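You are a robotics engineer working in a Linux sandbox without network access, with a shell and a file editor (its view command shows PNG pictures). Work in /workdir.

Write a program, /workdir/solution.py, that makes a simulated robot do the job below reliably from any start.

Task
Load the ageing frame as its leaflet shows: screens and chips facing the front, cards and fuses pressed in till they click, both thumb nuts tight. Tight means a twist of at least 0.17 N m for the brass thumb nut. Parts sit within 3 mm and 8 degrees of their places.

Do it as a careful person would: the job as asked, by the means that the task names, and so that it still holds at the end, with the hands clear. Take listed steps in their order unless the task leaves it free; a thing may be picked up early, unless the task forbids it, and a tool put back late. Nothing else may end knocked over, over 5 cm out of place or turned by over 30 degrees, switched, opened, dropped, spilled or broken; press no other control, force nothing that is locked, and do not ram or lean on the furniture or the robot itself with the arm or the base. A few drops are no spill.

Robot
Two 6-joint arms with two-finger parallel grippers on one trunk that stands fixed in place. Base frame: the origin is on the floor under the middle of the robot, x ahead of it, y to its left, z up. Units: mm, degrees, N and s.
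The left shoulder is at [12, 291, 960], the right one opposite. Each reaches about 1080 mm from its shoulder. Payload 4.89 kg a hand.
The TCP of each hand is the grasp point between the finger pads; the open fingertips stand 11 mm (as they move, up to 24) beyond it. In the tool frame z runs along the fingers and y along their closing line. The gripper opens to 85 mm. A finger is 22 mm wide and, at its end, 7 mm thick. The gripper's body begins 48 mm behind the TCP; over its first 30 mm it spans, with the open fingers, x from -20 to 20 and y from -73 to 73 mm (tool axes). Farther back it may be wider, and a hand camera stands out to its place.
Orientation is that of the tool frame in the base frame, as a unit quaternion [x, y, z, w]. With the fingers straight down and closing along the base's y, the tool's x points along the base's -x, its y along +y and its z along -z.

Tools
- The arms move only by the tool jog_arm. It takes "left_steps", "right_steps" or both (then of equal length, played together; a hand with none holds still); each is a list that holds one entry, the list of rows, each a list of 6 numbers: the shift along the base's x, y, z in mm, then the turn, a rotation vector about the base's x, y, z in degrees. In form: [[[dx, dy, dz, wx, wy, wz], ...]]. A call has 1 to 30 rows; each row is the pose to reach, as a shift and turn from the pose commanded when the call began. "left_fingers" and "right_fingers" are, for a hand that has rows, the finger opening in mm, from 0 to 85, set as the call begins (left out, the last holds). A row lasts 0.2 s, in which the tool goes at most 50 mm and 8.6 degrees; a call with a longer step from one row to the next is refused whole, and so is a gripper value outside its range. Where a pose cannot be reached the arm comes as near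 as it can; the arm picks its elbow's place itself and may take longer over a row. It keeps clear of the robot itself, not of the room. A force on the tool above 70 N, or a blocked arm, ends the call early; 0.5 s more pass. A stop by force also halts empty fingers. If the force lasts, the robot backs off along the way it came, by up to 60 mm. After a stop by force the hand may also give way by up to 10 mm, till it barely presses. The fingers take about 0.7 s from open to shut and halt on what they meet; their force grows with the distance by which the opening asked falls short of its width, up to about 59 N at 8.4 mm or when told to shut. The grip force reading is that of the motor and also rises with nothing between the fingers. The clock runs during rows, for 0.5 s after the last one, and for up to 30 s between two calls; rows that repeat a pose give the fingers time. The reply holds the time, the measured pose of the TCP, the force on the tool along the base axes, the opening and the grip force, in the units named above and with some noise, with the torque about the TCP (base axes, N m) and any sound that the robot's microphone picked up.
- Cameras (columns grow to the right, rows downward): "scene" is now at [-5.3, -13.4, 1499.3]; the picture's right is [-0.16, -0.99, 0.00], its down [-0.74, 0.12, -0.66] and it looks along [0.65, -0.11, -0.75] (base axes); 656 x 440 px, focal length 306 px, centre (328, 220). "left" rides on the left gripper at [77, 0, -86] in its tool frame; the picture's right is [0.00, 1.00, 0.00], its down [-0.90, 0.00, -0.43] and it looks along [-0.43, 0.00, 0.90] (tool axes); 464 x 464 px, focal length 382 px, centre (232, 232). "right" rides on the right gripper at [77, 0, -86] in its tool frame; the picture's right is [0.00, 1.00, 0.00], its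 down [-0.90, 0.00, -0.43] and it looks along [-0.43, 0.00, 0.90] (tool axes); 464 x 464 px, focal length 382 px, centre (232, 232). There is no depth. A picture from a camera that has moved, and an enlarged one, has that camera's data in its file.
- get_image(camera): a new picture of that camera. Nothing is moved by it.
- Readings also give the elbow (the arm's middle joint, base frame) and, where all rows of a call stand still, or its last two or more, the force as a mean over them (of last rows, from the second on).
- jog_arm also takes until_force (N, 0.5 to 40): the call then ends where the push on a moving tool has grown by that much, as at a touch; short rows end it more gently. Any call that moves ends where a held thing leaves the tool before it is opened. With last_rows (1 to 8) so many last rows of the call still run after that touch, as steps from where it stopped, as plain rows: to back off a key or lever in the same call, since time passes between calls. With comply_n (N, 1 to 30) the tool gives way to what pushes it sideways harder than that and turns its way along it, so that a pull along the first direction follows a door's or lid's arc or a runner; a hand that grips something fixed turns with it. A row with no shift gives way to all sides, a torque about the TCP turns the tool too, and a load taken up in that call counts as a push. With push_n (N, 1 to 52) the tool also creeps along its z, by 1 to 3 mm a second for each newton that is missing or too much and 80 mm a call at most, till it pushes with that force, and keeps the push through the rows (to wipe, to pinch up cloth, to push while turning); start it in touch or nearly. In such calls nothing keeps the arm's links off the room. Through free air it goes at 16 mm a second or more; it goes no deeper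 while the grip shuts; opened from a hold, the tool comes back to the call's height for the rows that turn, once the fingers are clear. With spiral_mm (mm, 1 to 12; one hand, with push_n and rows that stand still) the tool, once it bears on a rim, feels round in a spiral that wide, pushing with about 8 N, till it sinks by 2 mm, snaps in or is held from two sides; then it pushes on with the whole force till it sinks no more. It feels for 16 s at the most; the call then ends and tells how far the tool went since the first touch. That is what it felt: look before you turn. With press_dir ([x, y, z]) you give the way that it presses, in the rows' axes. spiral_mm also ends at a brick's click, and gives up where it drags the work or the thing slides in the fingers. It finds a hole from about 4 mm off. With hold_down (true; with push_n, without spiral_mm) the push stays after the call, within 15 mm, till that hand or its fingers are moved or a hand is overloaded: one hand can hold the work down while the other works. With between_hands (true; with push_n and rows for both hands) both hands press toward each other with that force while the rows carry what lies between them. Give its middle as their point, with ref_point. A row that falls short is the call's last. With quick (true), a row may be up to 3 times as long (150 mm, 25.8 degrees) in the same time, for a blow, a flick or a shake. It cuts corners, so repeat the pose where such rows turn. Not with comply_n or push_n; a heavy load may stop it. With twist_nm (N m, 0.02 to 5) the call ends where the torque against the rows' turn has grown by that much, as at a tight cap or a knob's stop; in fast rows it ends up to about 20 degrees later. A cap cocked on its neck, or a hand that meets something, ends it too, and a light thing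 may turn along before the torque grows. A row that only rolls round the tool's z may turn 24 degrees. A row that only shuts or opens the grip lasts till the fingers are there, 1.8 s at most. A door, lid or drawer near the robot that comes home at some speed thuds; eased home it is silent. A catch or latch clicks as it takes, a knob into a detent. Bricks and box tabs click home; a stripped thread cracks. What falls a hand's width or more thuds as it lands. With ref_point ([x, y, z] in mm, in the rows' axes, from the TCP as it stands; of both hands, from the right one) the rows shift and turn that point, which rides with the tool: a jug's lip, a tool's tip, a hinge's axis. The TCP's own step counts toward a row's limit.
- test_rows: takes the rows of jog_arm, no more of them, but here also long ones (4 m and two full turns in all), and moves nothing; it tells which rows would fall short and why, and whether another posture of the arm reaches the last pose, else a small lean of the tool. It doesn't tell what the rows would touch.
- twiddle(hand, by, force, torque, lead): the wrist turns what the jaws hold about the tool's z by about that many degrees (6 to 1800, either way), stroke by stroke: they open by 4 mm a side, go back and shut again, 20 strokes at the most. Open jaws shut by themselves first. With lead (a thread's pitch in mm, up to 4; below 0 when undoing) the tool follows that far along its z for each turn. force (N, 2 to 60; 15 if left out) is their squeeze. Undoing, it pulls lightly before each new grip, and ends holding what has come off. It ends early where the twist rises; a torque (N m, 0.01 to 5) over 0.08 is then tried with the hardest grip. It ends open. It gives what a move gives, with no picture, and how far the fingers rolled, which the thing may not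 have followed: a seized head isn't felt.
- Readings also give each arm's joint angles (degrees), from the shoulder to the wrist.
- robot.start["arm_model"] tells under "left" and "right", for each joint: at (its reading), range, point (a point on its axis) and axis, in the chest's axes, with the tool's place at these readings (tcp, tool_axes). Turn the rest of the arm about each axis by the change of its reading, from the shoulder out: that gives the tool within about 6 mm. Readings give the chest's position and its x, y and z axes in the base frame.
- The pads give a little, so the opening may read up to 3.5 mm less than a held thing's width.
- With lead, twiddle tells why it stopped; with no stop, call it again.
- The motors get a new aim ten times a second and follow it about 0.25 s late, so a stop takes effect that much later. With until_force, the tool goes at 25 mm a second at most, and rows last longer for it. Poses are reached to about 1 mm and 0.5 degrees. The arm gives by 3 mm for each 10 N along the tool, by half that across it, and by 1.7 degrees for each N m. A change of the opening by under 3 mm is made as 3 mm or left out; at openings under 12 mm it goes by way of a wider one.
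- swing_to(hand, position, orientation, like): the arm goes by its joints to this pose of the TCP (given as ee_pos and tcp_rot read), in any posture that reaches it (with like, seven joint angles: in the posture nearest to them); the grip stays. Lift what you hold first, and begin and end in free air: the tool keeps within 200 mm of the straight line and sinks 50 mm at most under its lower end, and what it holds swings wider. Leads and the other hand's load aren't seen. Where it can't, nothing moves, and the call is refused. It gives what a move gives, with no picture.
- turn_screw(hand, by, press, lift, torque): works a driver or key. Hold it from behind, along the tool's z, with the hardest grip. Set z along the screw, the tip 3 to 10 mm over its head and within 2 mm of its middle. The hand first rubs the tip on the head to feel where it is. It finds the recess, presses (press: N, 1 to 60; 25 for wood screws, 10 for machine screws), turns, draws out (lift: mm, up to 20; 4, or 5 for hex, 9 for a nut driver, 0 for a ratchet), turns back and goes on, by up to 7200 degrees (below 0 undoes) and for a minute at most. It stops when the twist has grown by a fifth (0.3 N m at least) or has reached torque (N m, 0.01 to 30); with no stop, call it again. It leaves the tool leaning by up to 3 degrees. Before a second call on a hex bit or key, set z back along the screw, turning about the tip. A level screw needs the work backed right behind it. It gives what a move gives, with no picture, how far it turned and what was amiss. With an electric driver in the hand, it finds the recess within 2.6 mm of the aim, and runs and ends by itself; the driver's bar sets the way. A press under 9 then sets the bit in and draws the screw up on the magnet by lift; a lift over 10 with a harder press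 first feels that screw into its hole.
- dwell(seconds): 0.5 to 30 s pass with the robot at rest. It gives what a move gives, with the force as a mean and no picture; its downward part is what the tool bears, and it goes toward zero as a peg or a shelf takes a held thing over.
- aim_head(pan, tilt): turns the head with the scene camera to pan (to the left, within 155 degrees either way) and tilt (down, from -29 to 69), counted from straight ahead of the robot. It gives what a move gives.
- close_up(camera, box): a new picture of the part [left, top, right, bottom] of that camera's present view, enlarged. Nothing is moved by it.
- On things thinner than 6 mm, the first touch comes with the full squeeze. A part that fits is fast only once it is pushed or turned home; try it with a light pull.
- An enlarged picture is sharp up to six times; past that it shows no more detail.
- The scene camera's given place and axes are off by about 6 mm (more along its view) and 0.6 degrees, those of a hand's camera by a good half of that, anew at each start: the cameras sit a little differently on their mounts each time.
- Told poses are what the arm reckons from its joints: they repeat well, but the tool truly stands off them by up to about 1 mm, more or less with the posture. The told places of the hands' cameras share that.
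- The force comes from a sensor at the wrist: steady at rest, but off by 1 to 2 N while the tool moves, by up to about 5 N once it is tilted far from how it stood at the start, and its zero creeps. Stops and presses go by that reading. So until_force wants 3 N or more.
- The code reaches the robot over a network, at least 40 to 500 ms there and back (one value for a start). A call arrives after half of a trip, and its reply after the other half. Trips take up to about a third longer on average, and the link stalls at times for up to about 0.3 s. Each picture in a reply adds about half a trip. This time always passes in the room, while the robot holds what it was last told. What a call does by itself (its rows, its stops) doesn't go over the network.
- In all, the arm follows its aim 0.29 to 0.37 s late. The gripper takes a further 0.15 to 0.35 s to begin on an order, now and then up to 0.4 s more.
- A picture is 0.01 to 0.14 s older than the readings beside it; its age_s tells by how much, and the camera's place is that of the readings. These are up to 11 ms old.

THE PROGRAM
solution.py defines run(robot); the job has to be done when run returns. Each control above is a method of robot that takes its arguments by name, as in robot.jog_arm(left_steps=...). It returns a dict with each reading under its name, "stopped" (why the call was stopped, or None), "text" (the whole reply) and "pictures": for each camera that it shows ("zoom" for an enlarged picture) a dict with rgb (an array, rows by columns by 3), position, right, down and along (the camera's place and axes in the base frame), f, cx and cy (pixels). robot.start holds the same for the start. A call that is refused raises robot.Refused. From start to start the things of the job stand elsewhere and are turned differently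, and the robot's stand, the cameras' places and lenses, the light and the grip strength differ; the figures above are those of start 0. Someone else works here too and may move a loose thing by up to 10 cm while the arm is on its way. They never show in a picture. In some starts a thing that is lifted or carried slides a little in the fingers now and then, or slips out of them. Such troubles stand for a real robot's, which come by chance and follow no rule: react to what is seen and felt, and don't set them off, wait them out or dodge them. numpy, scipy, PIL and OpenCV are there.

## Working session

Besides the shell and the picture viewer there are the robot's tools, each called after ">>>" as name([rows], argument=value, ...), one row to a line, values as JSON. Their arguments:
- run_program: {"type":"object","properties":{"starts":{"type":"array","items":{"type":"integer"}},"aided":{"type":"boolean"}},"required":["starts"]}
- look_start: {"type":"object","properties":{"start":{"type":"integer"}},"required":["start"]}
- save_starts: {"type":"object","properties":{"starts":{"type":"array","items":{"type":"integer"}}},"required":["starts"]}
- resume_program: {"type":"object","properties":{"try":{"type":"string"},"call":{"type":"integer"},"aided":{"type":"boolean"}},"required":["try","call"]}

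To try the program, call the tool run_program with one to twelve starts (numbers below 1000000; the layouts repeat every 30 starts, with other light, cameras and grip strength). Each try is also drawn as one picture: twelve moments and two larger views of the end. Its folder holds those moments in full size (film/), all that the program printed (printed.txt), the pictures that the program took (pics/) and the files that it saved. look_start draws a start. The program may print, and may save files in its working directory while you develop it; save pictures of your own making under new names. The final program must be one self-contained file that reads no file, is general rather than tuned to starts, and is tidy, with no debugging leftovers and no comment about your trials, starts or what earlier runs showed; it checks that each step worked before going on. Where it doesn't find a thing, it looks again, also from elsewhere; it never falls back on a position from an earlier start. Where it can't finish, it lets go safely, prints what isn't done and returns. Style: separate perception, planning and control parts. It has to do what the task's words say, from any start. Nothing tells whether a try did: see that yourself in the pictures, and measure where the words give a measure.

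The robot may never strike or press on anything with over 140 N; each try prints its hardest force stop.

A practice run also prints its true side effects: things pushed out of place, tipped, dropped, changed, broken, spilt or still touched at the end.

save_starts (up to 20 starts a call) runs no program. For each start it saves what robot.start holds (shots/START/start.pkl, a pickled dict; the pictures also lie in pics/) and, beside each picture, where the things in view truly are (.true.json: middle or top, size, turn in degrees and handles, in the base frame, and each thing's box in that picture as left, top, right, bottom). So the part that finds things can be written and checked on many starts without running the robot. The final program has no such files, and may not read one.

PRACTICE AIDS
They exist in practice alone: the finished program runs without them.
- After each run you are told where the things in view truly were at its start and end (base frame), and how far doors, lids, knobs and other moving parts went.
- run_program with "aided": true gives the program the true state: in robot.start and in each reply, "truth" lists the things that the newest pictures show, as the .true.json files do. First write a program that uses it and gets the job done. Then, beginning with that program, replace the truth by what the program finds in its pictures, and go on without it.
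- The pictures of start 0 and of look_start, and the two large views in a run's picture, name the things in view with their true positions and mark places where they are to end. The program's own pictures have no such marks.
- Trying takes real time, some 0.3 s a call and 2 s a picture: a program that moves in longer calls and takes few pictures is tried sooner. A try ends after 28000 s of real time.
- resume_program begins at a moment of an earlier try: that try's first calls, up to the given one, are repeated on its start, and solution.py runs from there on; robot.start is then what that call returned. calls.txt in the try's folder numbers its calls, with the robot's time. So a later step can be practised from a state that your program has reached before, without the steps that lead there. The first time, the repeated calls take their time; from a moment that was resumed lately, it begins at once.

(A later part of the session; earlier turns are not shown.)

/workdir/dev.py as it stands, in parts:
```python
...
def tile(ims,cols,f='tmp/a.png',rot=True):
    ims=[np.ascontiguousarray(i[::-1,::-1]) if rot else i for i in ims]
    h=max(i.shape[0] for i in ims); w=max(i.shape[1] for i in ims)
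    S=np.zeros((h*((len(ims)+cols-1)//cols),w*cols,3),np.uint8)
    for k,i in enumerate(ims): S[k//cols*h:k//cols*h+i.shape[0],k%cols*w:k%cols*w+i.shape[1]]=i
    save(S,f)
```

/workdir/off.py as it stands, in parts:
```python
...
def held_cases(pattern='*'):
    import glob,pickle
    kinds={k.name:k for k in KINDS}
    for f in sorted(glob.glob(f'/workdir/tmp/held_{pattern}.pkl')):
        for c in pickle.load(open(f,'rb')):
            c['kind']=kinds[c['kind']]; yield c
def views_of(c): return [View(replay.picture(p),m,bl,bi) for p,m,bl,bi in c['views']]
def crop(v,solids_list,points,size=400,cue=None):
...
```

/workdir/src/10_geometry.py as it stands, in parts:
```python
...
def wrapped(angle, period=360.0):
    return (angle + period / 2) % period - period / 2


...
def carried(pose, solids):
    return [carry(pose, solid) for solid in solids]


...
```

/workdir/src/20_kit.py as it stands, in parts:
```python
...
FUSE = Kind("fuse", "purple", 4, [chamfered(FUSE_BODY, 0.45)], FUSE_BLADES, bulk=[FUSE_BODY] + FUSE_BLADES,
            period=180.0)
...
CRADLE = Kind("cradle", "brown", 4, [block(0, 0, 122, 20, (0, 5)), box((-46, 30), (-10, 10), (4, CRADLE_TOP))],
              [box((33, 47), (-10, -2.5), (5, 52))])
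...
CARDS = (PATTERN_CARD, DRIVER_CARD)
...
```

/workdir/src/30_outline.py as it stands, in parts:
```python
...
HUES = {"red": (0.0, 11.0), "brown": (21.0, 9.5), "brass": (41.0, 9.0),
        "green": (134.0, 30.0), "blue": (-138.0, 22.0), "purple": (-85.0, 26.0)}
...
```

```bash
cd /workdir && cat src/76_trip.py src/80_job.py
```

```text
class Mishap(Exception):
    """A move went wrong, or doesn't suit any more; the job looks again and plans anew."""


class Trip:
    """Carries out one move: takes the part, brings it to its target and leaves it there."""

    TIGHT = 0.25
    RETRY_SHIFTS = ((0, 0), (0, 0), (0.9, 0), (-0.9, 0), (0, 0.9), (0, -0.9))

    def __init__(self, station, move):
        self.station, self.bench, self.planner = station, station.bench, station.planner
        self.thing, self.kind, self.arm, self.grip = move.thing, move.thing.kind, move.arm, move.grip
        self.target, self.seat = move.target, move.seat
        self.camera = station.cameras[self.arm]
        self.held = None

    def run(self):
        self.station.call_up(self.arm)
        self.sight()
        origin = self.thing.pose
        try:
            self.take()
            if self.seat and self.set_in():
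                self.let_go()
                self.confirm()
            elif self.seat or not self.put_down(self.target):
                self.put_down(origin)
                self.fail("it didn't go in")
        finally:
            if self.held is not None:
                self.abandon()

    def fail(self, reason):
        self.thing.failed.append(self.grip)
        raise Mishap(reason)

    def go_to_sighting(self, pose):
        place, opening = self.planner.sighting(self.arm, pose @ self.grip.pose, self.kind)
        return self.station.travel(self.arm, place, opening or self.grip.opening)

    def sight(self):
        """Looks at the part from near its grip, and makes sure that the grip still suits."""
        if not self.go_to_sighting(self.thing.pose):
            self.fail("there is no way to it")
        if not self.station.inspect(self.camera, self.thing):
            raise Mishap("it isn't there any more")
        obstacles = self.bench.obstacles([self.thing], unknown=True)
        if self.planner.holding_cost(self.arm, self.grip, self.thing.pose, obstacles) == np.inf:
            raise Mishap("the grip doesn't suit")

    def take(self):
        arm, grip, thing = self.arm, self.grip, self.thing
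        tool = thing.pose @ grip.pose
        if not self.station.travel(arm, over(tool, 30), grip.opening):
            self.fail("there is no way to it")
        arm.settle(over(tool, 30))
        thing.views = []
        for height, stride in ((6, 4.0), (-2.5 * grip.by_touch, 1.0)):
            if arm.feel(over(arm.pose, over(tool, height)[2, 3] - arm.pose[2, 3]), 4, stride):
                break
        short = arm.pose[2, 3] - tool[2, 3]
        gripped = short < 1.5 and abs(arm.set_fingers(0) - grip.width) < 2.0
        slack = inverse(arm.pose) @ tool
        log('take', short, arm.width, slack[:3, 3], rotvec_of(slack))  #dev
        if not gripped:
            self.let_go()
            thing.studied = False
            self.fail("the fingers didn't get hold of it")
        self.held = nudge(np.r_[slack[:3, 3], rotvec_of(slack)] * (1, 0, 1, 0, 1, 0)) @ inverse(grip.pose)
        self.lift(14)

    @property
    def part(self):
        """The held part's pose."""
        return self.arm.pose @ self.held

    def height_over(self, pose):
        return self.part[2, 3] - pose[2, 3]

    def lift(self, height):
        self.arm.ease()
        self.arm.move(raised(self.arm.pose, height), 4)
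        self.check_hold()

    def check_hold(self):
        if self.arm.width < 0.5 * self.grip.width or self.arm.width < self.grip.width - 3:
            self.thing.pose = self.part
            self.bench.lose(self.thing)
            self.held = None
            self.arm.ease()
            self.arm.move(raised(self.arm.pose, 40), 10, self.grip.opening)
            raise Mishap("it slipped out of the fingers")

    def hover_height(self, pose, entry):
        """The least height over a pose at which the hand and the part have room to move sideways."""
        solids = hand_solids(self.arm.width) + carried(self.held, self.kind.bulk)
        obstacles = self.bench.obstacles([self.thing])
        for height in entry + np.arange(8, 60, 6):
            if clearance(carried(raised(pose, height) @ inverse(self.held), solids), obstacles) >= 6.0:
                return height
        return entry + 8

    def bring(self, pose, height):
        """Carries the part to a height over a pose. Tells whether it arrived."""
        tool = raised(pose, height) @ inverse(self.held)
        arrived = (length(step_between(self.arm.pose, tool)) < 6
                   or self.station.travel(self.arm, tool, stride=35, load=carried(self.held, self.kind.bulk),
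                                          but=[self.thing]))
        self.check_hold()
        return arrived

    def look_in_hand(self):
        """Measures how the part sits in the fingers. Gives the hand's picture, and how far that errs sideways.

        The pads centre what they hold, so an offset along their closing line is the camera's error.
        """
        arm, thing = self.arm, self.thing
        thing.pose = self.part
        points = surroundings(thing, 14)
        views = [self.camera.look(points), self.station.scene.look(points, 1.3)]
        fit = held_pose(views, self.kind, arm.pose, self.held, self.grip.width, self.bench.obstacles([thing]))
        log('in hand', fit.values, fit.support, fit.count)  #dev
        if fit.support < 0.4:
            return views[0], np.zeros(3)
        error = fit.values[1] * arm.pose[:3, 1]
        thing.pose = shift(*-error) @ fit.pose
        self.held = inverse(arm.pose) @ thing.pose
        return views[0], error

    def approach(self, pose, entry):
        """Lines the part up over a pose and lowers it till it touches. Tells whether it got there."""
        arm, bench = self.arm, self.bench
        hover = self.hover_height(pose, entry)
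        if not self.bring(pose, hover):
            return False
        view, error = self.look_in_hand()
        if self.kind is FUSE or self.kind in CARDS:
            frame = frame_as_seen(view, bench.frame, [each for thing in bench.things for each in thing.solids()])
            log('frame as seen', frame.values, frame.support, frame.count)  #dev
            if frame.support > 0.7 and frame.count > 40:
                pose = shift(*-error) @ frame.pose @ inverse(bench.frame) @ pose
        arm.settle(raised(pose, hover) @ inverse(self.held))
        log('above', show(self.station, self.part))  #dev
        for height, stride in ((entry + 2.5, 3.0), (-3.0, 1.0)):
            if arm.feel(raised(arm.pose, height - self.height_over(pose)), 4, stride):
                break
        log('contact', show(self.station, self.part))  #dev
        self.check_hold()
        return True

    def back_out(self, pose, entry):
        self.lift(max(self.hover_height(pose, entry) - self.height_over(pose), 3.0))

    def lies_at(self, pose, height):
        """Whether a new look shows the held part in line with a pose, and no higher over it than this."""
        self.look_in_hand()
        off = step_between(pose, self.part)
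        log('lies at', off)  #dev
        return length(off[:2]) < 2.5 and -2.5 < off[2] < height and length(off[3:]) < 6.0

    @property
    def clicked(self):
        return self.station.link.clicked

    def set_in(self):
        """Brings the part home in its seat. Tells whether it went in."""
        drive = self.push_in if self.seat.clicks else self.screw_down if self.kind is NUT else self.slip_in
        self.station.link.clicked = False
        for aside in self.RETRY_SHIFTS:
            if self.approach(shift(*self.bench.frame[:3, :2] @ aside) @ self.target, self.seat.entry):
                if drive(self.target, self.seat.entry):
                    return True
            self.back_out(self.target, self.seat.entry)
        return False

    def push_in(self, pose, entry):
        """Pushes a card or a fuse into its socket. Tells whether it is in, with or without its click."""
        arm = self.arm
        for force, highest in ((15, entry + 3.0), (30, entry + 0.3), (50, entry)):
            if not self.clicked and self.height_over(pose) < highest:
                arm.press(force)
                log('push', force, show(self.station, self.part))  #dev
        arm.ease()
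        log('eased', show(self.station, self.part))  #dev
        self.check_hold()
        return self.clicked or (self.height_over(pose) < entry - 2.5 and self.lies_at(pose, entry - 2.5))

    def find_opening(self, pose, entry):
        """If the part bears on the rim of its hole or slot: pushes lightly, and then feels round for it."""
        for options in ({}, {"spiral_mm": 2.5}):
            if entry - 2.5 < self.height_over(pose) < entry + 3.0:
                self.arm.press(10, **options)
                self.arm.ease()
                log('opening', options, show(self.station, self.part))  #dev
                self.check_hold()

    def slip_in(self, pose, entry):
        """Lets a part down onto its pins or into its slot. Tells whether it is down."""
        self.find_opening(pose, entry)
        if self.height_over(pose) > 1.5:
            self.arm.feel(raised(self.arm.pose, -3 - self.height_over(pose)), 8, 1.0)
            log('deeper', show(self.station, self.part))  #dev
            self.check_hold()
        return self.lies_at(pose, 2.0)

    def screw_down(self, pose, entry):
        """Runs a nut down its stud. Tells whether it is tight; if it isn't, it is in the fingers again."""
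        arm = self.arm
        self.find_opening(pose, entry)
        height = self.height_over(pose)
        if height > entry - 2.5:
            return False
        for _ in range(6):
            reply = arm.twiddle(1800, self.TIGHT, THREAD_PITCH)
            height = max(height - THREAD_PITCH * reply["fingers rolled"] / 360, 0.0)
            log('twiddle', reply['stopped'], height, show(self.station, self.part))  #dev
            if "torque asked for" in (reply["stopped"] or "") and height < 2.5:
                return True
            if self.height_over(pose) > height + 1.5:
                arm.feel(raised(arm.pose, height - self.height_over(pose)), 5, 2.0)
        for _ in range(4):
            arm.twiddle(-1800, 2 * self.TIGHT, -THREAD_PITCH)
            if arm.width < self.grip.width + 2.5:
                return False
        self.let_go()
        raise Trouble("a thumb nut neither tightens nor comes off")

    def put_down(self, pose):
        """Leaves the part at a rest, or where it came from. Tells whether it did."""
        entry = 8.0 if stands_in_holder(self.kind, pose) else 0.0
        for _ in range(3):
            if self.approach(pose, max(entry, 4.0)) and (self.slip_in(pose, entry) if entry else True):
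                self.thing.pose = self.bench.settled(self.kind, self.part)
                self.thing.studied = self.height_over(pose) < 1.5 and not self.seat
                self.let_go()
                return True
            self.back_out(pose, entry)
        return False

    def abandon(self):
        """Sets the part down on whatever is under it."""
        self.arm.ease()
        self.arm.feel(raised(self.arm.pose, self.bench.height - 2 - self.part[2, 3]), 5, 3.0)
        self.thing.pose, self.thing.studied = self.part, False
        self.let_go()

    def let_go(self):
        self.arm.ease()
        self.arm.set_fingers(self.grip.opening)
        self.held = None
        self.arm.move(over(self.arm.pose, 25), 6)

    def press_home(self):
        """Presses on the part's top with the shut fingers till it clicks. Tells whether it is home."""
        arm, pose = self.arm, self.thing.pose
        grip = self.planner.press_grip(arm, self.thing, pose)
        if grip is None or not self.station.travel(arm, raised(pose, 20) @ grip.pose, 0):
            return False
        arm.settle(raised(pose, 15) @ grip.pose)
        home = (self.target @ grip.pose)[2, 3]
        if arm.feel(raised(arm.pose, home - 2 - arm.pose[2, 3]), 5, 1.5):
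            for force in (30, 52):
                if not self.clicked:
                    arm.press(force)
            arm.ease()
        proud = arm.pose[2, 3] - home
        log('pressed home', self.clicked, proud)  #dev
        arm.move(raised(arm.pose, 25), 6)
        return self.clicked or abs(proud) < 1.0

    def confirm(self):
        """Looks whether the part sits in its seat, and presses it home if it hasn't clicked yet."""
        thing = self.thing
        thing.pose = self.target
        self.go_to_sighting(self.target)
        fit = self.station.seated_pose(self.camera.look(surroundings(thing, 16)), thing, self.target)
        off = step_between(self.target, fit.pose)
        log('seated', show(self.station, fit.pose), fit.support, truth_near(self.station, thing))  #dev
        unclicked = self.seat.clicks and not self.clicked
        if fit.support < (0.72 if unclicked else 0.45):
            self.bench.lose(thing)
            raise Mishap("it isn't in its seat")
        thing.pose = fit.pose
        if not (sits_at(raised(self.target, off[2]), fit.pose) and self.press_home() if unclicked
                else sits_at(self.target, fit.pose)):
            self.fail("it doesn't sit right")
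        thing.pose, thing.fitted, self.seat.thing = self.target, True, thing
# ======================================================================================================
# The job
# ======================================================================================================

class Job:
    MOVES_PER_SEAT, ROUNDS = 14, 3

    def __init__(self, robot):
        self.station = Station(robot)
        self.seats = leaflet_steps()

    def next_move(self, seat):
        """Plans the next move for a seat, after a new look at the bench if a part is missing or nothing suits."""
        station = self.station
        for second_look in (False, True):
            if second_look or (station.bench.missing() and not station.bench.surveyed):
                station.survey()
            move = station.planner.plan(seat)
            doubtful = [move.thing] if move else station.bench.loose(seat.kind)
            for thing in doubtful:
                if thing.lies and not thing.studied:
                    station.study(thing)
                    return None
            if move:
                return move
        raise Trouble(f"no part for {seat.name} was found within reach")

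    def fill(self, seat):
        for _ in range(self.MOVES_PER_SEAT):
            dump_state(self)  #dev
            move = self.next_move(seat)
            dump_state(self)  #dev
            try:
                if move:
                    log('MOVE', seat.name, 'seat' if move.seat else ('rest', show(self.station, move.target)), move.arm.side, move.grip.label, move.cost, 'from', show(self.station, move.thing.pose))  #dev
                    Trip(self.station, move).run()
            except Mishap as mishap:
                print(f"{seat.name}: {mishap}")
                log('MISHAP', seat.name, str(mishap))  #dev
            if seat.thing:
                return
        raise Trouble(f"{seat.name} couldn't be fitted")

    def run(self):
        try:
            if self.station.bench is None:
                self.station.set_up()
            for _ in range(self.ROUNDS):
                for seat in self.seats:
                    if not seat.thing:
                        self.fill(seat)
                self.station.review(self.seats)
                if all(seat.thing for seat in self.seats):
                    break
        finally:
            self.station.park(self.station.arms)


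def run(robot):
    robot = Logged(robot)  #dev
    job = Job(robot)
    try:
        job.run()
    except (Trouble, robot.Refused) as trouble:
        print(f"Stopped: {trouble}")
        log('STOPPED', str(trouble))  #dev
    undone = [seat.name for seat in job.seats if not seat.thing]
    print("Not done: " + ", ".join(undone) if undone else "The frame is loaded.")
```

```bash
cd /workdir && cat dev_wrap.py off.py build.py lg.sh pic.py grab.py
```

```text
import pickle, time, os, sys, traceback
np.set_printoptions(precision=2, suppress=True, linewidth=200)
DEV = {'n': 0, 't': 0.0, 'file': None, 'echo': False}
def _fmt(a):
    if isinstance(a, (float, np.floating)): return f'{a:.2f}'
    if isinstance(a, dict): return '{' + ', '.join(f'{k}:{_fmt(v)}' for k, v in a.items()) + '}'
    if isinstance(a, (list, tuple)): return '(' + ', '.join(_fmt(v) for v in a) + ')'
    return str(a)
def log(*a):
    line = f"[{DEV['n']} {DEV['t']:.0f}s] " + ' '.join(_fmt(x) for x in a)
    if DEV['echo']: print(line)
    elif DEV['file']: DEV['file'].write(line + '\n'); DEV['file'].flush()
def _bare(r):
    r = dict(r); r['pictures'] = {k: {a: b for a, b in p.items() if a != 'rgb'} for k, p in (r.get('pictures') or {}).items()}
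    return r
def show(station, p):
    q = inverse(station.bench.frame) @ p
    return np.r_[q[:3, 3], rotvec_of(q)]
def truth_near(station, thing):
    T = [t for t in station.link.readings.get('truth', []) if length(np.array(t['centre']) - thing.middle) < 32 and thing.kind.name.split()[-1] in t['name']]
    return [(station.bench.local(t['centre']), t['foot_top_z'], t['yaw'], t['tilt']) for t in T]
_SKIP = ('time_s', 'left_', 'right_', 'chest', 'head pan')
class Logged:
    def __init__(self, robot, first=0):
        self.robot, self.start, self.Refused = robot, robot.start, robot.Refused
        DEV['n'] = first; DEV['file'] = open('log.txt', 'w'); self.out = open('replies.pkl', 'wb')
        pickle.dump((first, 'start', {}, _bare(robot.start)), self.out)
    def __getattr__(self, name):
        def call(**kw):
            try: r = getattr(self.robot, name)(**kw)
            except self.Refused as e:
                log('REFUSED', name, e); raise
            DEV['n'] += 1; DEV['t'] = r.get('time_s', DEV['t'])
            pickle.dump((DEV['n'], name, kw, _bare(r)), self.out); self.out.flush()
            words = ' | '.join(l for l in r['text'].splitlines() if l.strip() and not l.startswith(_SKIP) and 'joints allow' not in l).replace('the force on the tool changed by as much as was asked; the commanded pose now lies on the row\'s line, as far along as the tool got', 'touch')
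            if name not in ('get_image', 'close_up'):
                side = kw.get('hand') or ('left' if 'left_steps' in kw else 'right')
                opts = {k: v for k, v in kw.items() if not k.endswith('_steps')}
                rows = kw.get(side + '_steps', [[]])[0]
                log('  >', name, side[0], len(rows), opts, np.array(r[side + '_ee_pos']), 'F', np.array(r[side + '_ft_force']), 'M', np.array(r[side + '_moment']), 'w', r[side + '_grip_width'], 'g', r[side + '_gripper_force'], words[:400])
            return r
        return call
def dump_state(job):
    st, b = job.station, job.station.bench
    if not DEV['file'] or b is None: return
    state = dict(frame=b.frame, rack=b.fuse_rack, leaflet=b.leaflet, holders=[(k.name, p) for k, p in b.holders], surveyed=b.surveyed,
                 things=[(t.kind.name, t.pose, t.fitted, t.studied) for t in b.things],
                 seats=[None if s.thing is None else b.things.index(s.thing) for s in job.seats],
                 cams=[(c.mount, c.seat) for c in [st.scene] + list(st.cameras.values())], bias=[a.bias for a in st.arms])
    with open('states.pkl', 'ab') as f: pickle.dump((DEV['n'], state), f)
def states_of(run):
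    import glob
    r, _, s = str(run).partition(':'); out = {}
    with open(glob.glob(f'/workdir/runs/{int(r):03d}_start{s or "*"}')[0] + '/states.pkl', 'rb') as f:
        while True:
            try: n, state = pickle.load(f); out[n] = state
            except EOFError: return out
def load_state(job, run, n):
    states = states_of(run); state = states[max(k for k in states if k <= n)]
    st = job.station; kinds = {k.name: k for k in KINDS}
    b = st.bench = Bench(state['frame']); st.planner = Planner(b, st.arms)
    b.fuse_rack, b.leaflet, b.surveyed = state['rack'], state['leaflet'], state['surveyed']
    b.holders = [(kinds[k], p) for k, p in state['holders']]
    for k, p, fitted, studied in state['things']:
        t = Thing(kinds[k], p); t.fitted, t.studied = fitted, studied; b.things.append(t)
    for s, k in zip(job.seats, state['seats']): s.thing = None if k is None else b.things[k]
    for c, (mount, seat) in zip([st.scene] + list(st.cameras.values()), state['cams']): c.mount, c.seat = mount, seat
    for a, bias in zip(st.arms, state['bias']): a.bias = bias
def resumed(robot, run, n):
    import glob, json
    from PIL import Image
    r, _, s = str(run).partition(':'); folder = glob.glob(f'/workdir/runs/{int(r):03d}_start{s or "*"}')[0]
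    first = pickle.load(open(folder + '/replies.pkl', 'rb'))[3]
    start = dict(first); start.update({k: v for k, v in robot.start.items() if k not in ('pictures', 'arm_model')})
    start['pictures'] = {k: dict(p, rgb=np.full((440, 656, 3) if k == 'scene' else (464, 464, 3), 128, np.uint8)) for k, p in first['pictures'].items()}
    robot = Logged(robot, n); robot.start = start
    job = Job(robot); load_state(job, run, n)
    return job
"""exec(open('off.py').read()): the program's names plus replay helpers."""
import sys; sys.path.insert(0,'/workdir')
import build,replay,dev
exec(build.source()); DEV['echo']=True
Logged=lambda r,*a:r
VIEWS={}
_look=Camera.look
def _spy(self,*a,**k):
    v=_look(self,*a,**k); VIEWS[self.link.robot.dev.get('n')]=v; DEV['n']=self.link.robot.dev.get('n'); return v
Camera.look=_spy
class Still:
    """A robot that stands at one call of a logged try."""
    def __init__(s,run): s.R=replay.replies(run); s.by={n:(name,kw,r) for n,name,kw,r in s.R}; s.start=replay.full(s.R[0][3]); s.dev={}
def view_at(still,job,n,cam,parts=1):
    for k in sorted(still.by):
        if k<=n: job.link.readings.update(still.by[k][2])
    ps=[replay.picture(list(still.by[k][2]['pictures'].values())[0]) for k in range(n-parts+1,n+1)]
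    return View(stitched(ps) if parts>1 else ps[0],cam.mount,[s for a in job.arms for s in a.solids()])
def station_of(run):
    """The station after its set-up in a logged try, and that try's calls."""
    e=DEV['echo']; DEV['echo']=False
    job=Job(replay.Replay(run)); job.station.set_up(); job.station.survey(); DEV['echo']=e
    return job.station, Still(run)
def seen(st,S,n,cam='right',parts=1):
    return view_at(S,st,n,st.scene if cam=='scene' else [c for c in st.cameras.values() if c.name==cam][0],parts)
def at(st,six): return st.bench.frame@nudge(np.array(six,float))
def dry(st,verbose=True):
    """Plans the whole job on the bench as known, as if every move worked."""
    import time,copy
    out=[]
    for seat in leaflet_steps():
        for _ in range(5):
            t=time.time(); m=st.planner.plan(seat); t=time.time()-t
            if m is None: print('  NONE',seat.name,[st.bench.local(x.middle).round() for x in st.bench.loose(seat.kind)]); break
            if verbose or not m.seat or m.cost>6: print(' ',seat.name,'seat' if m.seat else ('rest',show(st,m.target).round()),m.arm.side,_fmt(m.grip.label),round(m.cost,1),'from',st.bench.local(m.thing.middle).round(),f'{t:.1f}s')
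            m.thing.pose=m.target
            if m.seat: m.thing.fitted=True; break
def job_at(run,n):
    """The job with the state dumped at or before call n of a logged try, and that try's calls."""
    S=Still(run); job=Job(S); load_state(job,run,n)
    for k in sorted(S.by):
        if k<=n: job.station.link.readings.update(S.by[k][2])
    return job,job.station,S
def held_cases(pattern='*'):
    import glob,pickle
    kinds={k.name:k for k in KINDS}
    for f in sorted(glob.glob(f'/workdir/tmp/held_{pattern}.pkl')):
        for c in pickle.load(open(f,'rb')):
            c['kind']=kinds[c['kind']]; yield c
def views_of(c): return [View(replay.picture(p),m,bl,bi) for p,m,bl,bi in c['views']]
def crop(v,solids_list,points,size=400,cue=None):
    px=v.project(points); mid=(px.min(0)+px.max(0))/2; half=max(np.ptp(px,axis=0).max()*.65,30); k=size/(2*half)
    src=np.clip(v.rgb*min(3,150/np.percentile(v.rgb,70)),0,255) if cue is None else np.dstack([np.clip(cue*255,0,255)]*3)
    M=np.array([[k,0,size/2-k*mid[0]],[0,k,size/2-k*mid[1]]])
    im=cv2.warpAffine(src.astype(np.uint8),M,(size,size),flags=cv2.INTER_CUBIC)
    for solids,col in solids_list:
        for s in solids:
            cv2.polylines(im,[np.round((np.clip(v.hull(s)[1],-3000,3000)*k+M[:,2])*16).astype(np.int32)],True,col,1,cv2.LINE_AA,4)
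    return im
import glob,sys
def source(dev=True):
    s='\n\n'.join(open(f).read() for f in sorted(glob.glob('/workdir/src/*.py')))
    if dev: return s+'\n\n'+open('/workdir/dev_wrap.py').read()
    return ''.join(l for l in s.splitlines(True) if not l.rstrip().endswith('#dev'))
if __name__=='__main__':
    final='--final' in sys.argv
    s=source(not final)
    for extra in sys.argv[1:]:
        if not extra.startswith('--'): s+='\n\n'+open(extra).read()
    open('/workdir/solution.py','w').write(s); compile(s,'solution.py','exec'); print(len(s.splitlines()),'lines')
#!/bin/bash
# lg.sh run:start from to [width]: the log between two calls; Q=1 leaves out the robot's calls
r=${1%%:*}; s=${1##*:}; [ "$r" = "$1" ] && s='*'
awk -v a=$2 -v b=$3 '{n=substr($1,2)+0; if ($1 !~ /^\[/ || (n>=a && n<=b)) print}' /workdir/runs/$(printf %03d $r)_start$s/log.txt | ( [ -n "$Q" ] && grep -v '\]  *> ' || cat ) | sed 's/jog_arm //; s/\(right\|left\)_fingers/f/; s/\.00\b//g; s/  */ /g; s/press_dir:(0, 0, -1)//' | cut -c1-${4:-200}
import sys,replay
from sheet import sheet
# pic.py run cols size call call ... : contact sheet of the pictures of these calls -> tmp/a.png
R={n:r for n,name,kw,r in replay.replies(sys.argv[1])}
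ns=[int(a) for a in sys.argv[4:]]
fs=[(n,p['file']) for n in ns for p in R[n]['pictures'].values()]
sheet([f for n,f in fs],'tmp/a.png',int(sys.argv[2]),int(sys.argv[3]) or None,[str(n) for n,f in fs])
"""grab.py run:start ...: replays a try with its own code, and saves the arguments of its in-hand fits."""
import sys,glob,pickle,os,numpy as np
sys.path.insert(0,'/workdir')
import replay
for run in sys.argv[1:]:
    r,_,s=run.partition(':'); folder=glob.glob(f'/workdir/runs/{int(r):03d}_start{s}')[0]
    G={}; exec(open(folder+'/solution.py').read(),G)
    rob=replay.Replay(run); out=[]
    G['Logged']=lambda r,*a:r
    V=G['View']; init=V.__init__
    def spy(self,picture,mount=None,blind=(),bias=None):
        init(self,picture,mount,blind,bias); self.src=(dict((k,v) for k,v in picture.items() if k!='rgb'),mount,list(blind),bias)
    V.__init__=spy
    hp=G['held_pose']
    def hook(views,kind,tool,held,width,hiding,*a):
        fit=hp(views,kind,tool,held,width,hiding,*a)
        out.append(dict(run=run,n=rob.dev['n'],views=[v.src for v in views],kind=kind.name,tool=tool,held=held,width=width,hiding=hiding,values=fit.values))
        return fit
    G['held_pose']=hook
    try: G['run'](rob)
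    except replay.Ended as e: print('ended',e)
    print(run,len(out)); pickle.dump(out,open(f'/workdir/tmp/held_{r}_{s}.pkl','wb'))
```

```bash
cd /workdir && tail -n 30 tmp/t8.py tmp/t9.py tmp/t10.py | cut -c1-260; cat replay.py | cut -c1-220; ls tmp/held_*; ls runs | tail -12; du -sh runs
```

```text
==> tmp/t8.py <==
exec(open('/workdir/off.py').read())
C=list(held_cases())
for c in C:
    if np.abs(c['values']*(1,1,1,.5,.5,.5)).max()>.7: print(c['run'],c['n'],c['kind'].name,c['values'])
ims=[]
for run,n in (('19:21',104),('19:21',150),('19:21',175),('19:21',199)):
    c=[c for c in C if c['run']==run and c['n']==n][0]; V=views_of(c); pose=c['tool']@c['held']; sol=carried(pose,c['kind'].bulk); pts=np.concatenate(sol)
    ims+=[crop(V[0],[(sol,(255,0,0))],pts),crop(V[0],[],pts,cue=V[0].cue(c['kind'].cue)),crop(V[1],[(sol,(255,0,0))],pts),crop(V[1],[],pts,cue=V[1].cue(c['kind'].cue))]
dev.tile(ims,4,rot=False)

==> tmp/t9.py <==
exec(open('/workdir/off.py').read())
C=list(held_cases()); S={}
first=True
for c in C:
    if c['run'] not in S: S[c['run']]=Still(c['run'])
    k=c['kind']; pose=c['tool']@c['held']; pts=np.concatenate(k.bulk); mid=carry(pose,(pts.min(0)+pts.max(0))/2)
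    T=[t for n in (c['n']-1,c['n']) for t in S[c['run']].by[n][2].get('truth',[]) if k.name.split()[-1] in t['name'] and length(np.array(t['centre'])-mid)<20]
    if T and first: print(T[0]); first=False
    if T:
        t=T[-1]; d=(np.array(t['centre'])-mid)@pose[:3,:3]
        if np.abs(d).max()>1.3 or t['tilt']>1: print(c['run'],c['n'],k.name,'d(part axes)',d,'tilt',t['tilt'],round(tilt_of(pose),1),'yaw',t['yaw'],t['foot_top_z'],'fit',c['values'])
    else: print(c['run'],c['n'],k.name,'no truth')

==> tmp/t10.py <==
exec(open('/workdir/off.py').read())
import time
C=list(held_cases('19_21'))
c=[c for c in C if c['n']==104][0]; V=views_of(c); k=c['kind']
pivot,pose=c['tool']@shift(z=tip_reach(c['width'])-5),c['tool']@c['held']
t=time.time()
for x,z,sw in itertools.product((0,6,-6),(0,6,-4),(0,12,-12)):
    f=refine_part(V,k,pose,pivot,(3,.7,3,.7,5,.7),c['hiding'],start=np.array([x,0,z,0,sw,0.]))
    print(x,z,sw,f.values,round(f.support,2),f.count,(f.pose-pose)[:3,3])
print(time.time()-t)
"""Offline access to a logged try: replies with pictures, and a robot that replays them."""
import pickle,glob,json,numpy as np
from PIL import Image
def replies(run):
    r,_,s=str(run).partition(':'); run=glob.glob(f'/workdir/runs/{int(r):03d}_start{s or "*"}')[0]
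    out=[]
    with open(run+'/replies.pkl','rb') as f:
        while True:
            try: out.append(pickle.load(f))
            except Exception: break
    files=sorted(glob.glob(run+'/pics/*.png'))
    n=sum(len(r['pictures']) for _,name,_,r in out[1:])
    it=iter(files[len(files)-n:] if n else [])
    for k,(_,name,kw,r) in enumerate(out):
        for cam,p in r['pictures'].items():
            p['file']=f'{run}/pics/000_{cam}.png' if k==0 else next(it)
    return out
def picture(p):
    p=dict(p); p['rgb']=np.array(Image.open(p['file']).convert('RGB')); return p
def full(r):
    r=dict(r); r['pictures']={k:picture(p) for k,p in r['pictures'].items()}; return r
class Ended(BaseException): pass
class Replay:
    class Refused(Exception): pass
    def __init__(s,run,stop=None):
        s.log=replies(run); s.start=full(s.log[0][3]); s.k=0; s.stop=stop; s.dev={}
    def __getattr__(s,name):
        def call(**kw):
            s.k+=1
            if s.k>=len(s.log) or s.log[s.k][1]!=name or (s.stop and s.log[s.k][0]>s.stop): raise Ended(s.k,name)
            s.dev['n']=s.log[s.k][0]
            return full(s.log[s.k][3])
        return call
tmp/held_18_0.pkl
tmp/held_18_4.pkl
tmp/held_19_1.pkl
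tmp/held_19_10.pkl
tmp/held_19_13.pkl
tmp/held_19_21.pkl
014_start9
015_start0
015_start21
015_start4
016_start0
017_start0
018_start0
018_start4
019_start1
019_start10
019_start13
019_start21
775M	runs
```

```bash
cd /workdir && python3 tmp/t8.py 2>&1 | tail -12 && python3 tmp/t9.py 2>&1 | cut -c1-330 | head -30; df -h /workdir | tail -1
```

```text
18:0 320 clamp bar [-1.59  0.24  0.49  0.05  0.32 -0.2 ]
19:13 131 green driver card [-0.63 -0.14  0.84  0.49 -2.4   0.04]
19:13 279 clamp bar [-0.82  0.46  1.02  0.08  0.36 -0.2 ]
19:21 104 blue pattern card [ 1.88 -0.11 -2.13  0.3  -0.82  0.27]
19:21 199 green driver card [-2.89 -0.   -0.2  -0.05 -8.75  0.07]
18:0 40 blue pattern card no truth
{'name': 'green driver card', 'centre': [707.0, -117.0, 805.0], 'size': [34.0, 8.0, 44.0], 'yaw': -45.0, 'tilt': 1, 'foot_top_z': [782.0, 827.0]}
18:0 104 green driver card no truth
18:0 204 fuse d(part axes) [1.22 0.18 0.62] tilt 90 90.1 yaw 0.0 [780.0, 786.0] fit [ 0.22  0.    0.16 -0.01  0.06  0.01]
18:0 278 fuse d(part axes) [0.93 0.29 1.39] tilt 90 89.8 yaw 0.0 [780.0, 785.0] fit [-0.26 -0.   -0.17 -0.01 -0.24  0.01]
18:0 320 clamp bar d(part axes) [2.06 0.91 0.29] tilt 0 0.2 yaw -45.0 [837.0, 845.0] fit [-1.59  0.24  0.49  0.05  0.32 -0.2 ]
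18:0 327 clamp bar d(part axes) [1.39 0.35 0.59] tilt 0 0.4 yaw -45.0 [813.0, 821.0] fit [-0.07  0.14  0.07  0.03 -0.04  0.04]
18:0 344 thumb nut no truth
18:0 369 thumb nut no truth
18:0 486 display d(part axes) [ 0.22  0.76 -0.33] tilt 90 0.2 yaw -45.0 [816.0, 876.0] fit [ 0.05  0.07  0.07  0.17 -0.1   0.09]
18:0 494 display d(part axes) [ 0.16  1.12 -0.06] tilt 90 0.1 yaw -45.0 [774.0, 834.0] fit [ 0.01  0.22  0.04  0.14 -0.11  0.19]
18:0 512 display d(part axes) [-0.26  0.54  0.36] tilt 90 0.1 yaw -45.0 [816.0, 875.0] fit [ 0.01  0.44 -0.11  0.05  0.03  0.23]
18:0 519 display d(part axes) [-0.35  0.17 -0.24] tilt 90 0.1 yaw -45.0 [774.0, 834.0] fit [ 0.08 -0.02 -0.03 -0.03 -0.03 -0.04]
18:0 534 display d(part axes) [0.15 0.06 0.44] tilt 90 0.3 yaw -45.0 [815.0, 876.0] fit [ 0.02  0.34  0.01  0.15 -0.05  0.27]
18:0 541 display d(part axes) [ 0.66  0.31 -0.04] tilt 90 0.2 yaw -45.0 [774.0, 834.0] fit [-0.01  0.14  0.04  0.11 -0.09  0.11]
18:0 556 display d(part axes) [-0.23  0.47  0.05] tilt 90 0.2 yaw -45.0 [816.0, 876.0] fit [ 0.03  0.46 -0.14  0.02  0.16  0.3 ]
18:0 565 display d(part axes) [ 0.4   0.18 -0.17] tilt 90 0.3 yaw -45.0 [774.0, 834.0] fit [ 0.03 -0.06 -0.03  0.01 -0.05 -0.09]
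18:0 568 display d(part axes) [-0.31  0.    0.06] tilt 89 0.7 yaw -45.0 [816.0, 876.0] fit [ 0.07  0.08 -0.12 -0.15  0.11 -0.03]
18:0 576 display d(part axes) [ 0.75  0.15 -0.04] tilt 91 0.5 yaw -45.0 [774.0, 834.0] fit [ 0.01 -0.03 -0.08  0.02  0.08 -0.04]
18:4 50 blue pattern card no truth
18:4 120 green driver card no truth
18:4 167 fuse d(part axes) [-0.16  0.37  1.43] tilt 0 0.0 yaw -45.0 [783.0, 802.0] fit [-0.06  0.   -0.05  0.   -0.01 -0.  ]
18:4 177 fuse d(part axes) [-0.53  0.17  1.68] tilt 0 0.1 yaw -45.0 [783.0, 802.0] fit [ 0.06  0.    0.04 -0.    0.01  0.  ]
18:4 200 fuse d(part axes) [-0.34  0.96  1.32] tilt 0 0.1 yaw -46.0 [784.0, 803.0] fit [-0.05 -0.   -0.04 -0.   -0.01  0.  ]
18:4 261 fuse d(part axes) [ 0.03 -0.65  0.73] tilt 58 90.1 yaw 0.0 [773.0, 788.0] fit [ 0.34  0.    0.29 -0.    0.26  0.01]
18:4 309 clamp bar d(part axes) [1.47 0.29 0.97] tilt 0 0.1 yaw -45.0 [836.0, 845.0] fit [-0.08  0.08 -0.13 -0.01  0.31 -0.01]
18:4 332 thumb nut no truth
18:4 355 thumb nut no truth
19:1 49 blue pattern card no truth
19:1 144 green driver card no truth
/dev/vda        252G  2.2G   79G   3% /
```

View /workdir/tmp/a.png

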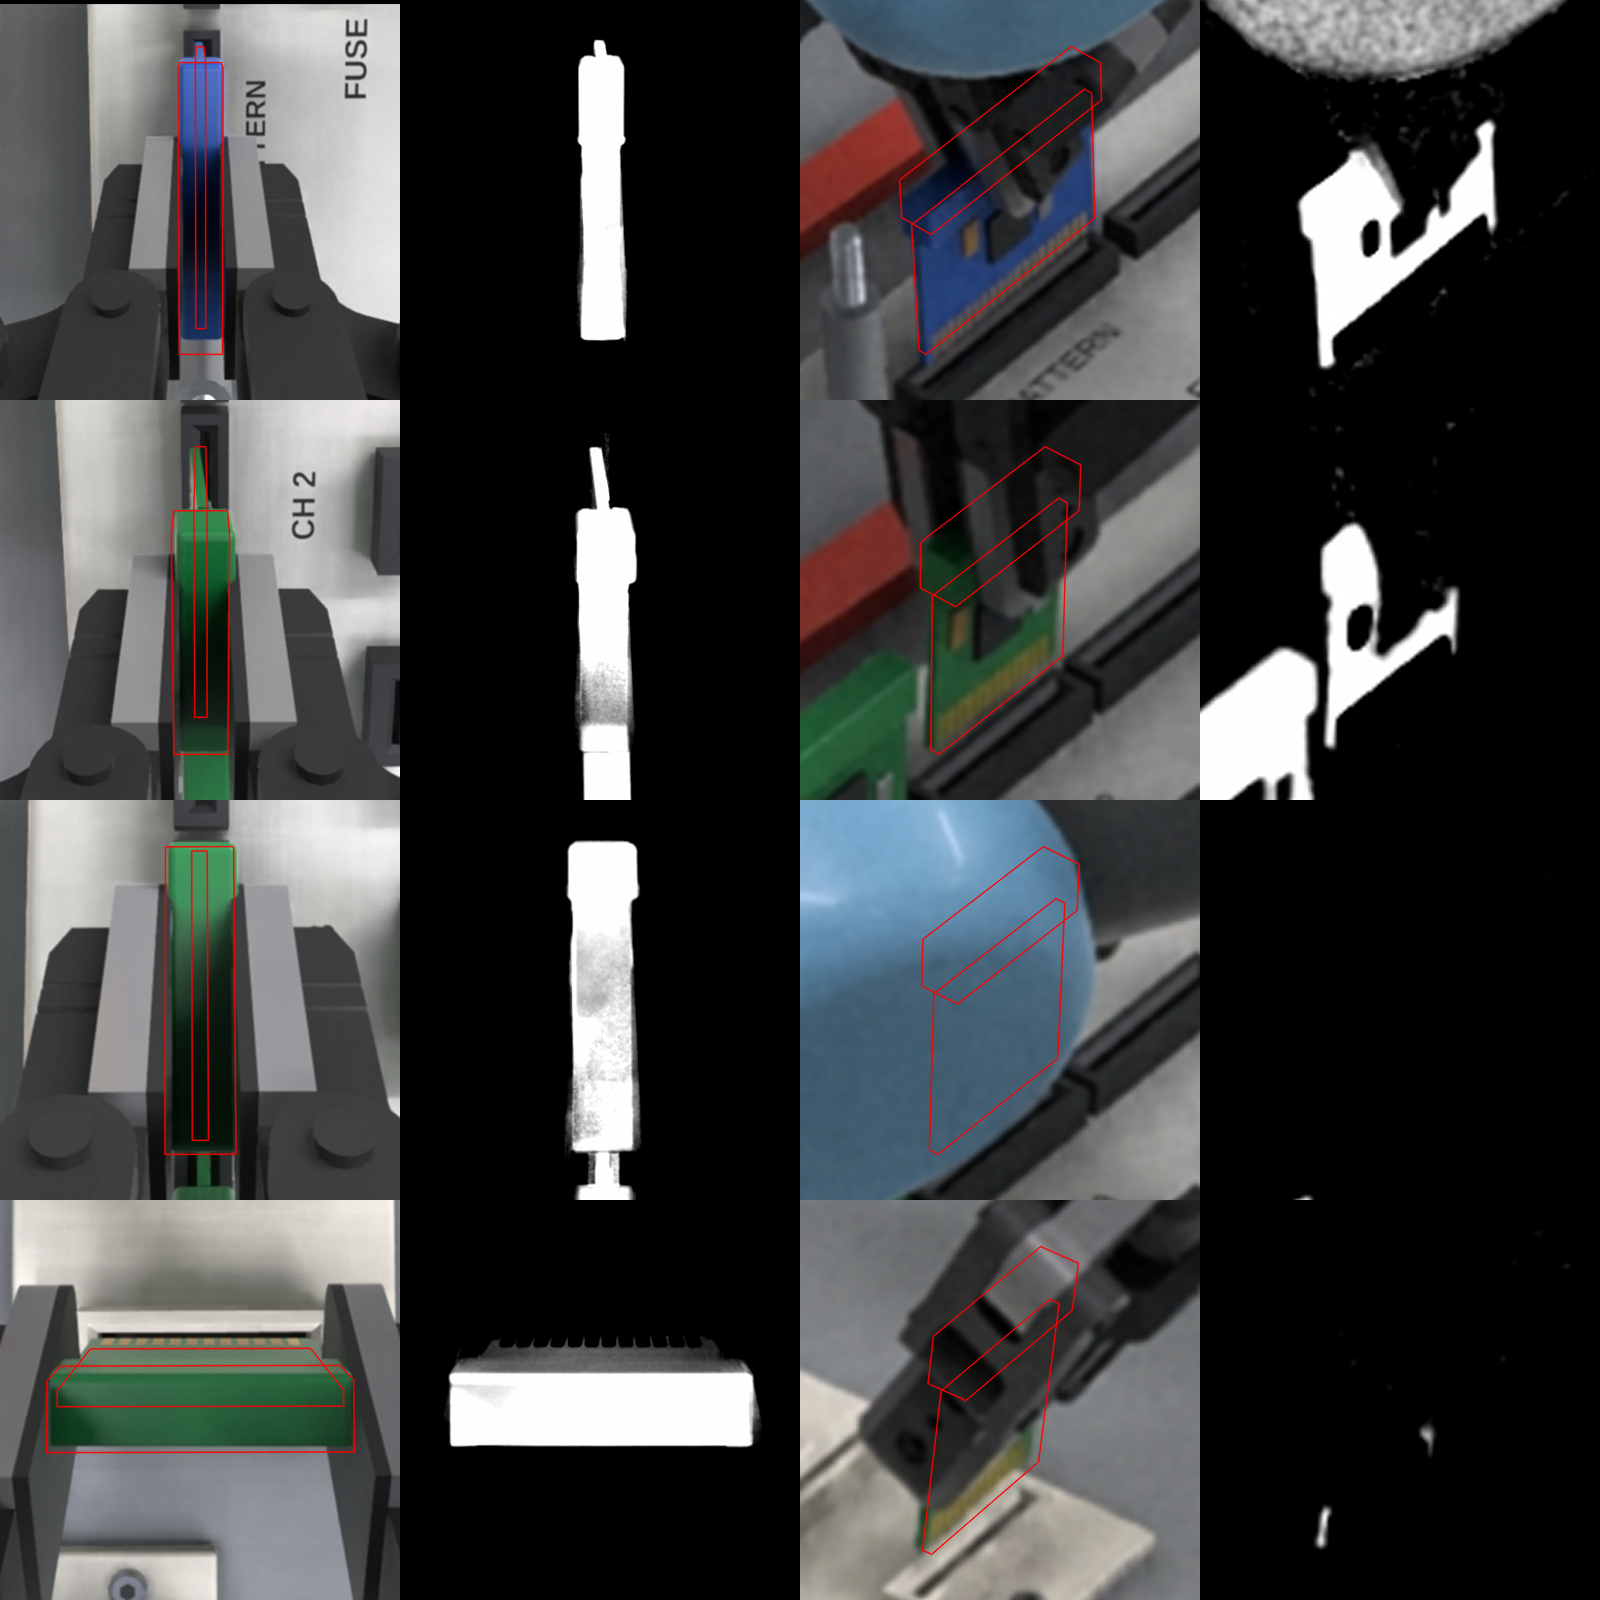

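```bash
cd /workdir && cat > tmp/t11.py <<'E'
exec(open('/workdir/off.py').read())
C=list(held_cases())
import collections
print(collections.Counter((c['run'],c['kind'].name) for c in C))
ims=[]
for run,n in (('18:0',486),('18:0',494),('18:4',167),('18:4',261),('18:0',320),('18:0',344)):
    c=[c for c in C if c['run']==run and c['n']==n][0]; V=views_of(c); pose=c['tool']@c['held']; sol=carried(pose,c['kind'].bulk); pts=np.concatenate(sol)
    ims+=[crop(V[0],[(sol,(255,0,0))],pts,380),crop(V[1],[(sol,(255,0,0))],pts,380)]
cr=[c for c in C if c['kind'] is CRADLE]
for c in (cr[0],cr[-1]):
    V=views_of(c); pose=c['tool']@c['held']; sol=carried(pose,c['kind'].bulk); pts=np.concatenate(sol)
    ims+=[crop(V[0],[(sol,(255,0,0))],pts,380),crop(V[1],[(sol,(255,0,0))],pts,380)]
dev.tile(ims,4,rot=False)
E
python3 tmp/t11.py | cut -c1-900
```

```text
Counter({('18:0', 'display'): 10, ('18:0', 'fuse'): 9, ('18:0', 'cradle'): 8, ('19:10', 'cradle'): 8, ('19:10', 'display'): 8, ('19:13', 'cradle'): 8, ('19:13', 'display'): 8, ('18:4', 'fuse'): 7, ('18:4', 'cradle'): 6, ('19:10', 'fuse'): 6, ('19:13', 'fuse'): 5, ('19:21', 'green driver card'): 5, ('18:0', 'green driver card'): 4, ('18:4', 'green driver card'): 4, ('19:1', 'green driver card'): 4, ('19:1', 'fuse'): 4, ('19:10', 'green driver card'): 4, ('19:13', 'green driver card'): 4, ('18:0', 'clamp bar'): 2, ('18:0', 'thumb nut'): 2, ('18:4', 'clamp bar'): 2, ('18:4', 'thumb nut'): 2, ('19:10', 'clamp bar'): 2, ('19:10', 'thumb nut'): 2, ('19:13', 'clamp bar'): 2, ('19:13', 'thumb nut'): 2, ('18:0', 'blue pattern card'): 1, ('18:4', 'blue pattern card'): 1, ('19:1', 'blue pattern card'): 1, ('19:10', 'blue pattern card'): 1, ('19:13', 'blue pattern card'): 1, ('19:21', 'blue pattern 
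```

View /workdir/tmp/a.png

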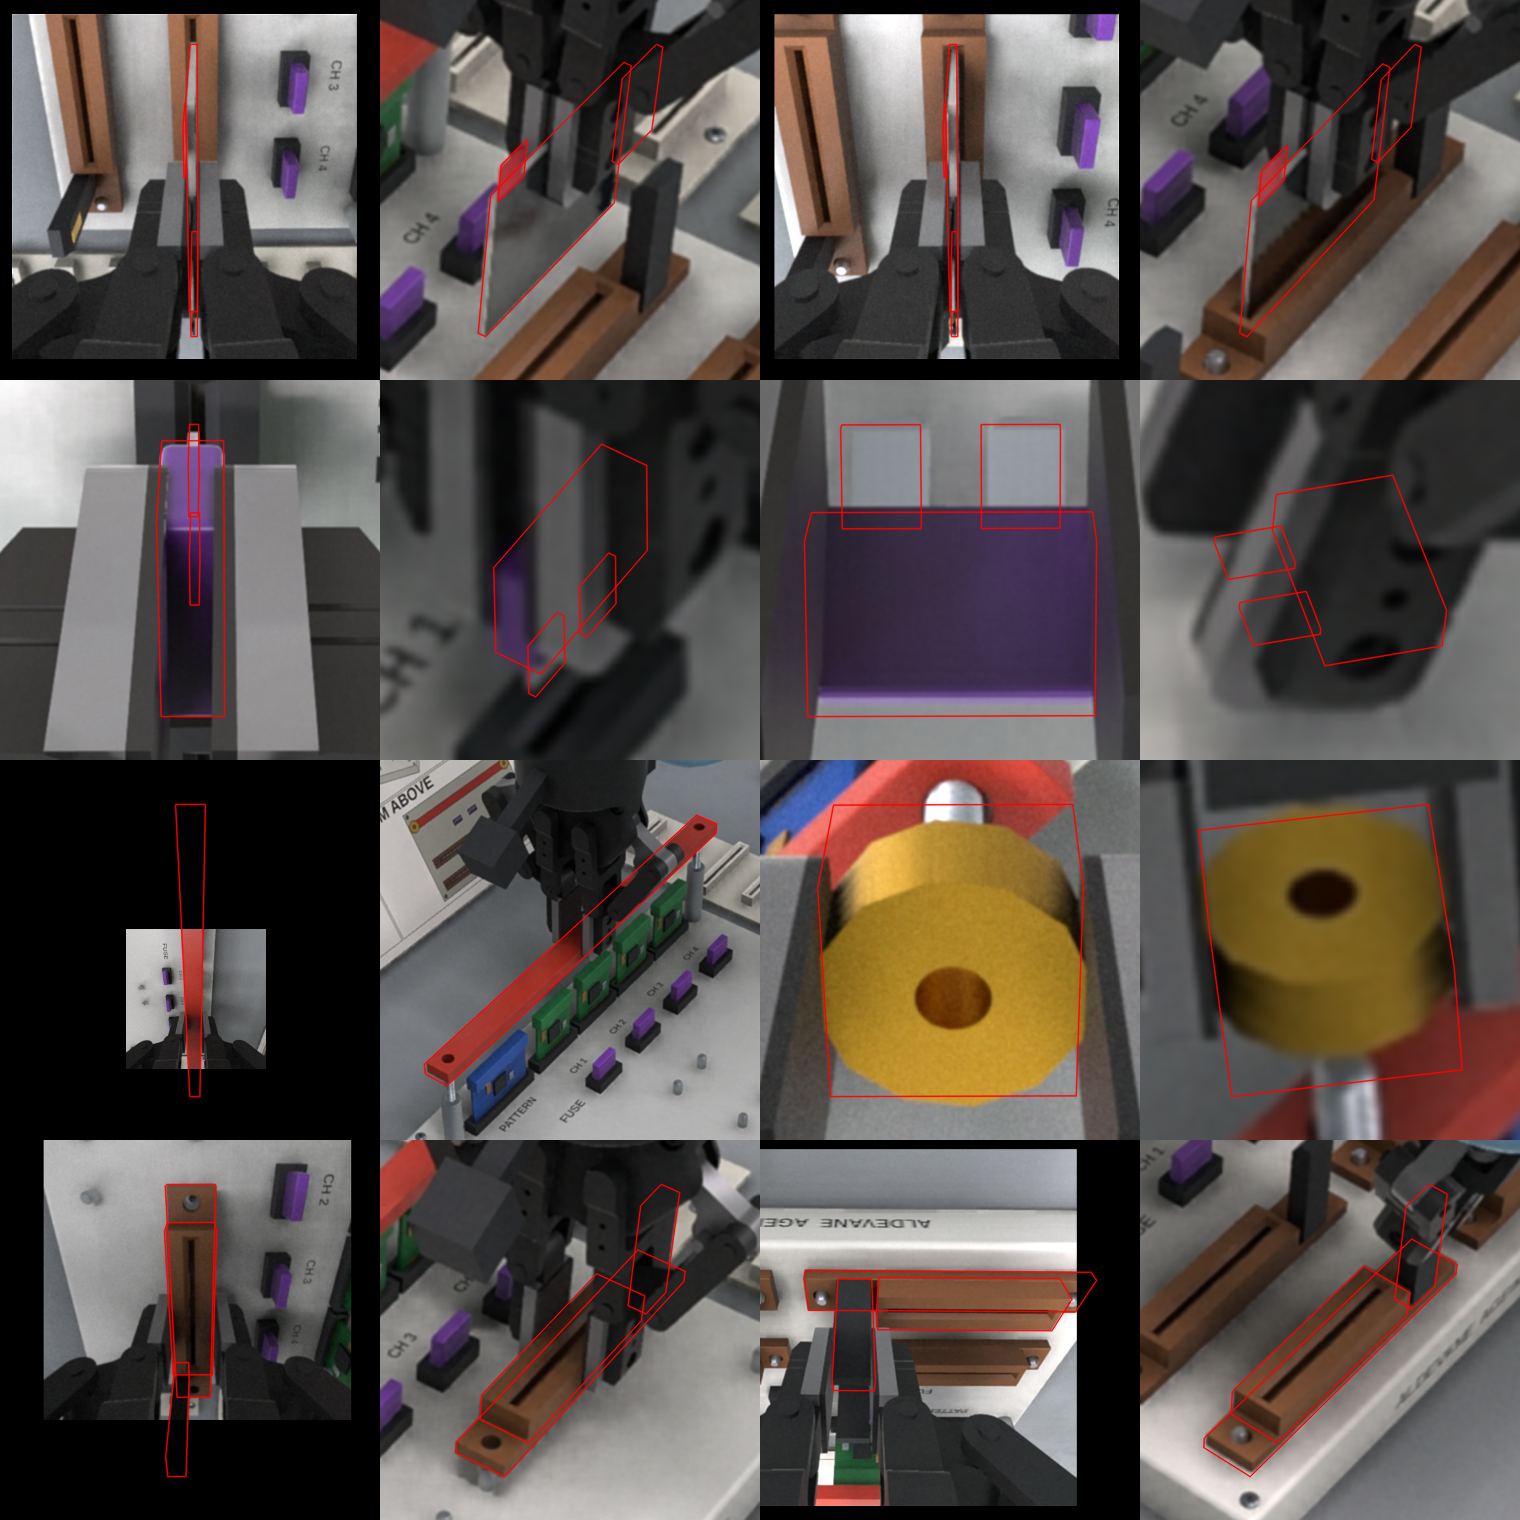

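```bash
cd /workdir && cp -r src src_run19 && cat > tmp/t12.py <<'E'
exec(open('/workdir/off.py').read())
C=list(held_cases())
def sat(v,name):
    rgb=v.rgb; red, green, blue = np.moveaxis(rgb, 2, 0)
    a, b = red - (green + blue) / 2, 0.866 * (green - blue)
    hue,width=HUES[name]
    return np.hypot(a,b)/(rgb.max(2)+20)*np.exp(-(wrapped(np.degrees(np.arctan2(b, a)) - hue) / width) ** 4)
ims=[]
sel=[c for c in C if c['kind'] in CARDS]
for c in sel: print(c['run'],c['n'],c['width'],end='; ')
pick=[c for c in sel if (c['run'],c['n']) in (('19:21',199),('19:21',104),('19:13',131))]+[c for c in C if c['kind'] is FUSE][::8][:3]
for c in pick:
    V=views_of(c); pose=c['tool']@c['held']; sol=carried(pose,c['kind'].bulk); pts=np.concatenate(sol)
    for v in V:
        ims+=[crop(v,[],pts,260),crop(v,[],pts,260,cue=sat(v,c['kind'].cue)*5),crop(v,[],pts,260,cue=sat(v,'brass')*4)]
dev.tile(ims,6,rot=False)
E
python3 tmp/t12.py | cut -c1-900
```

```text
18:0 40 8; 18:0 61 8; 18:0 83 8; 18:0 104 8; 18:0 127 8; 18:4 50 8; 18:4 73 8; 18:4 95 8; 18:4 120 8; 18:4 143 8; 19:1 49 8; 19:1 72 8; 19:1 96 8; 19:1 121 8; 19:1 144 8; 19:10 54 8; 19:10 77 8; 19:10 101 8; 19:10 122 8; 19:10 144 8; 19:13 44 8; 19:13 64 8; 19:13 86 8; 19:13 110 8; 19:13 131 8; 19:21 104 8; 19:21 127 8; 19:21 150 8; 19:21 175 8; 19:21 199 34.0; 19:21 206 34.0; 
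```

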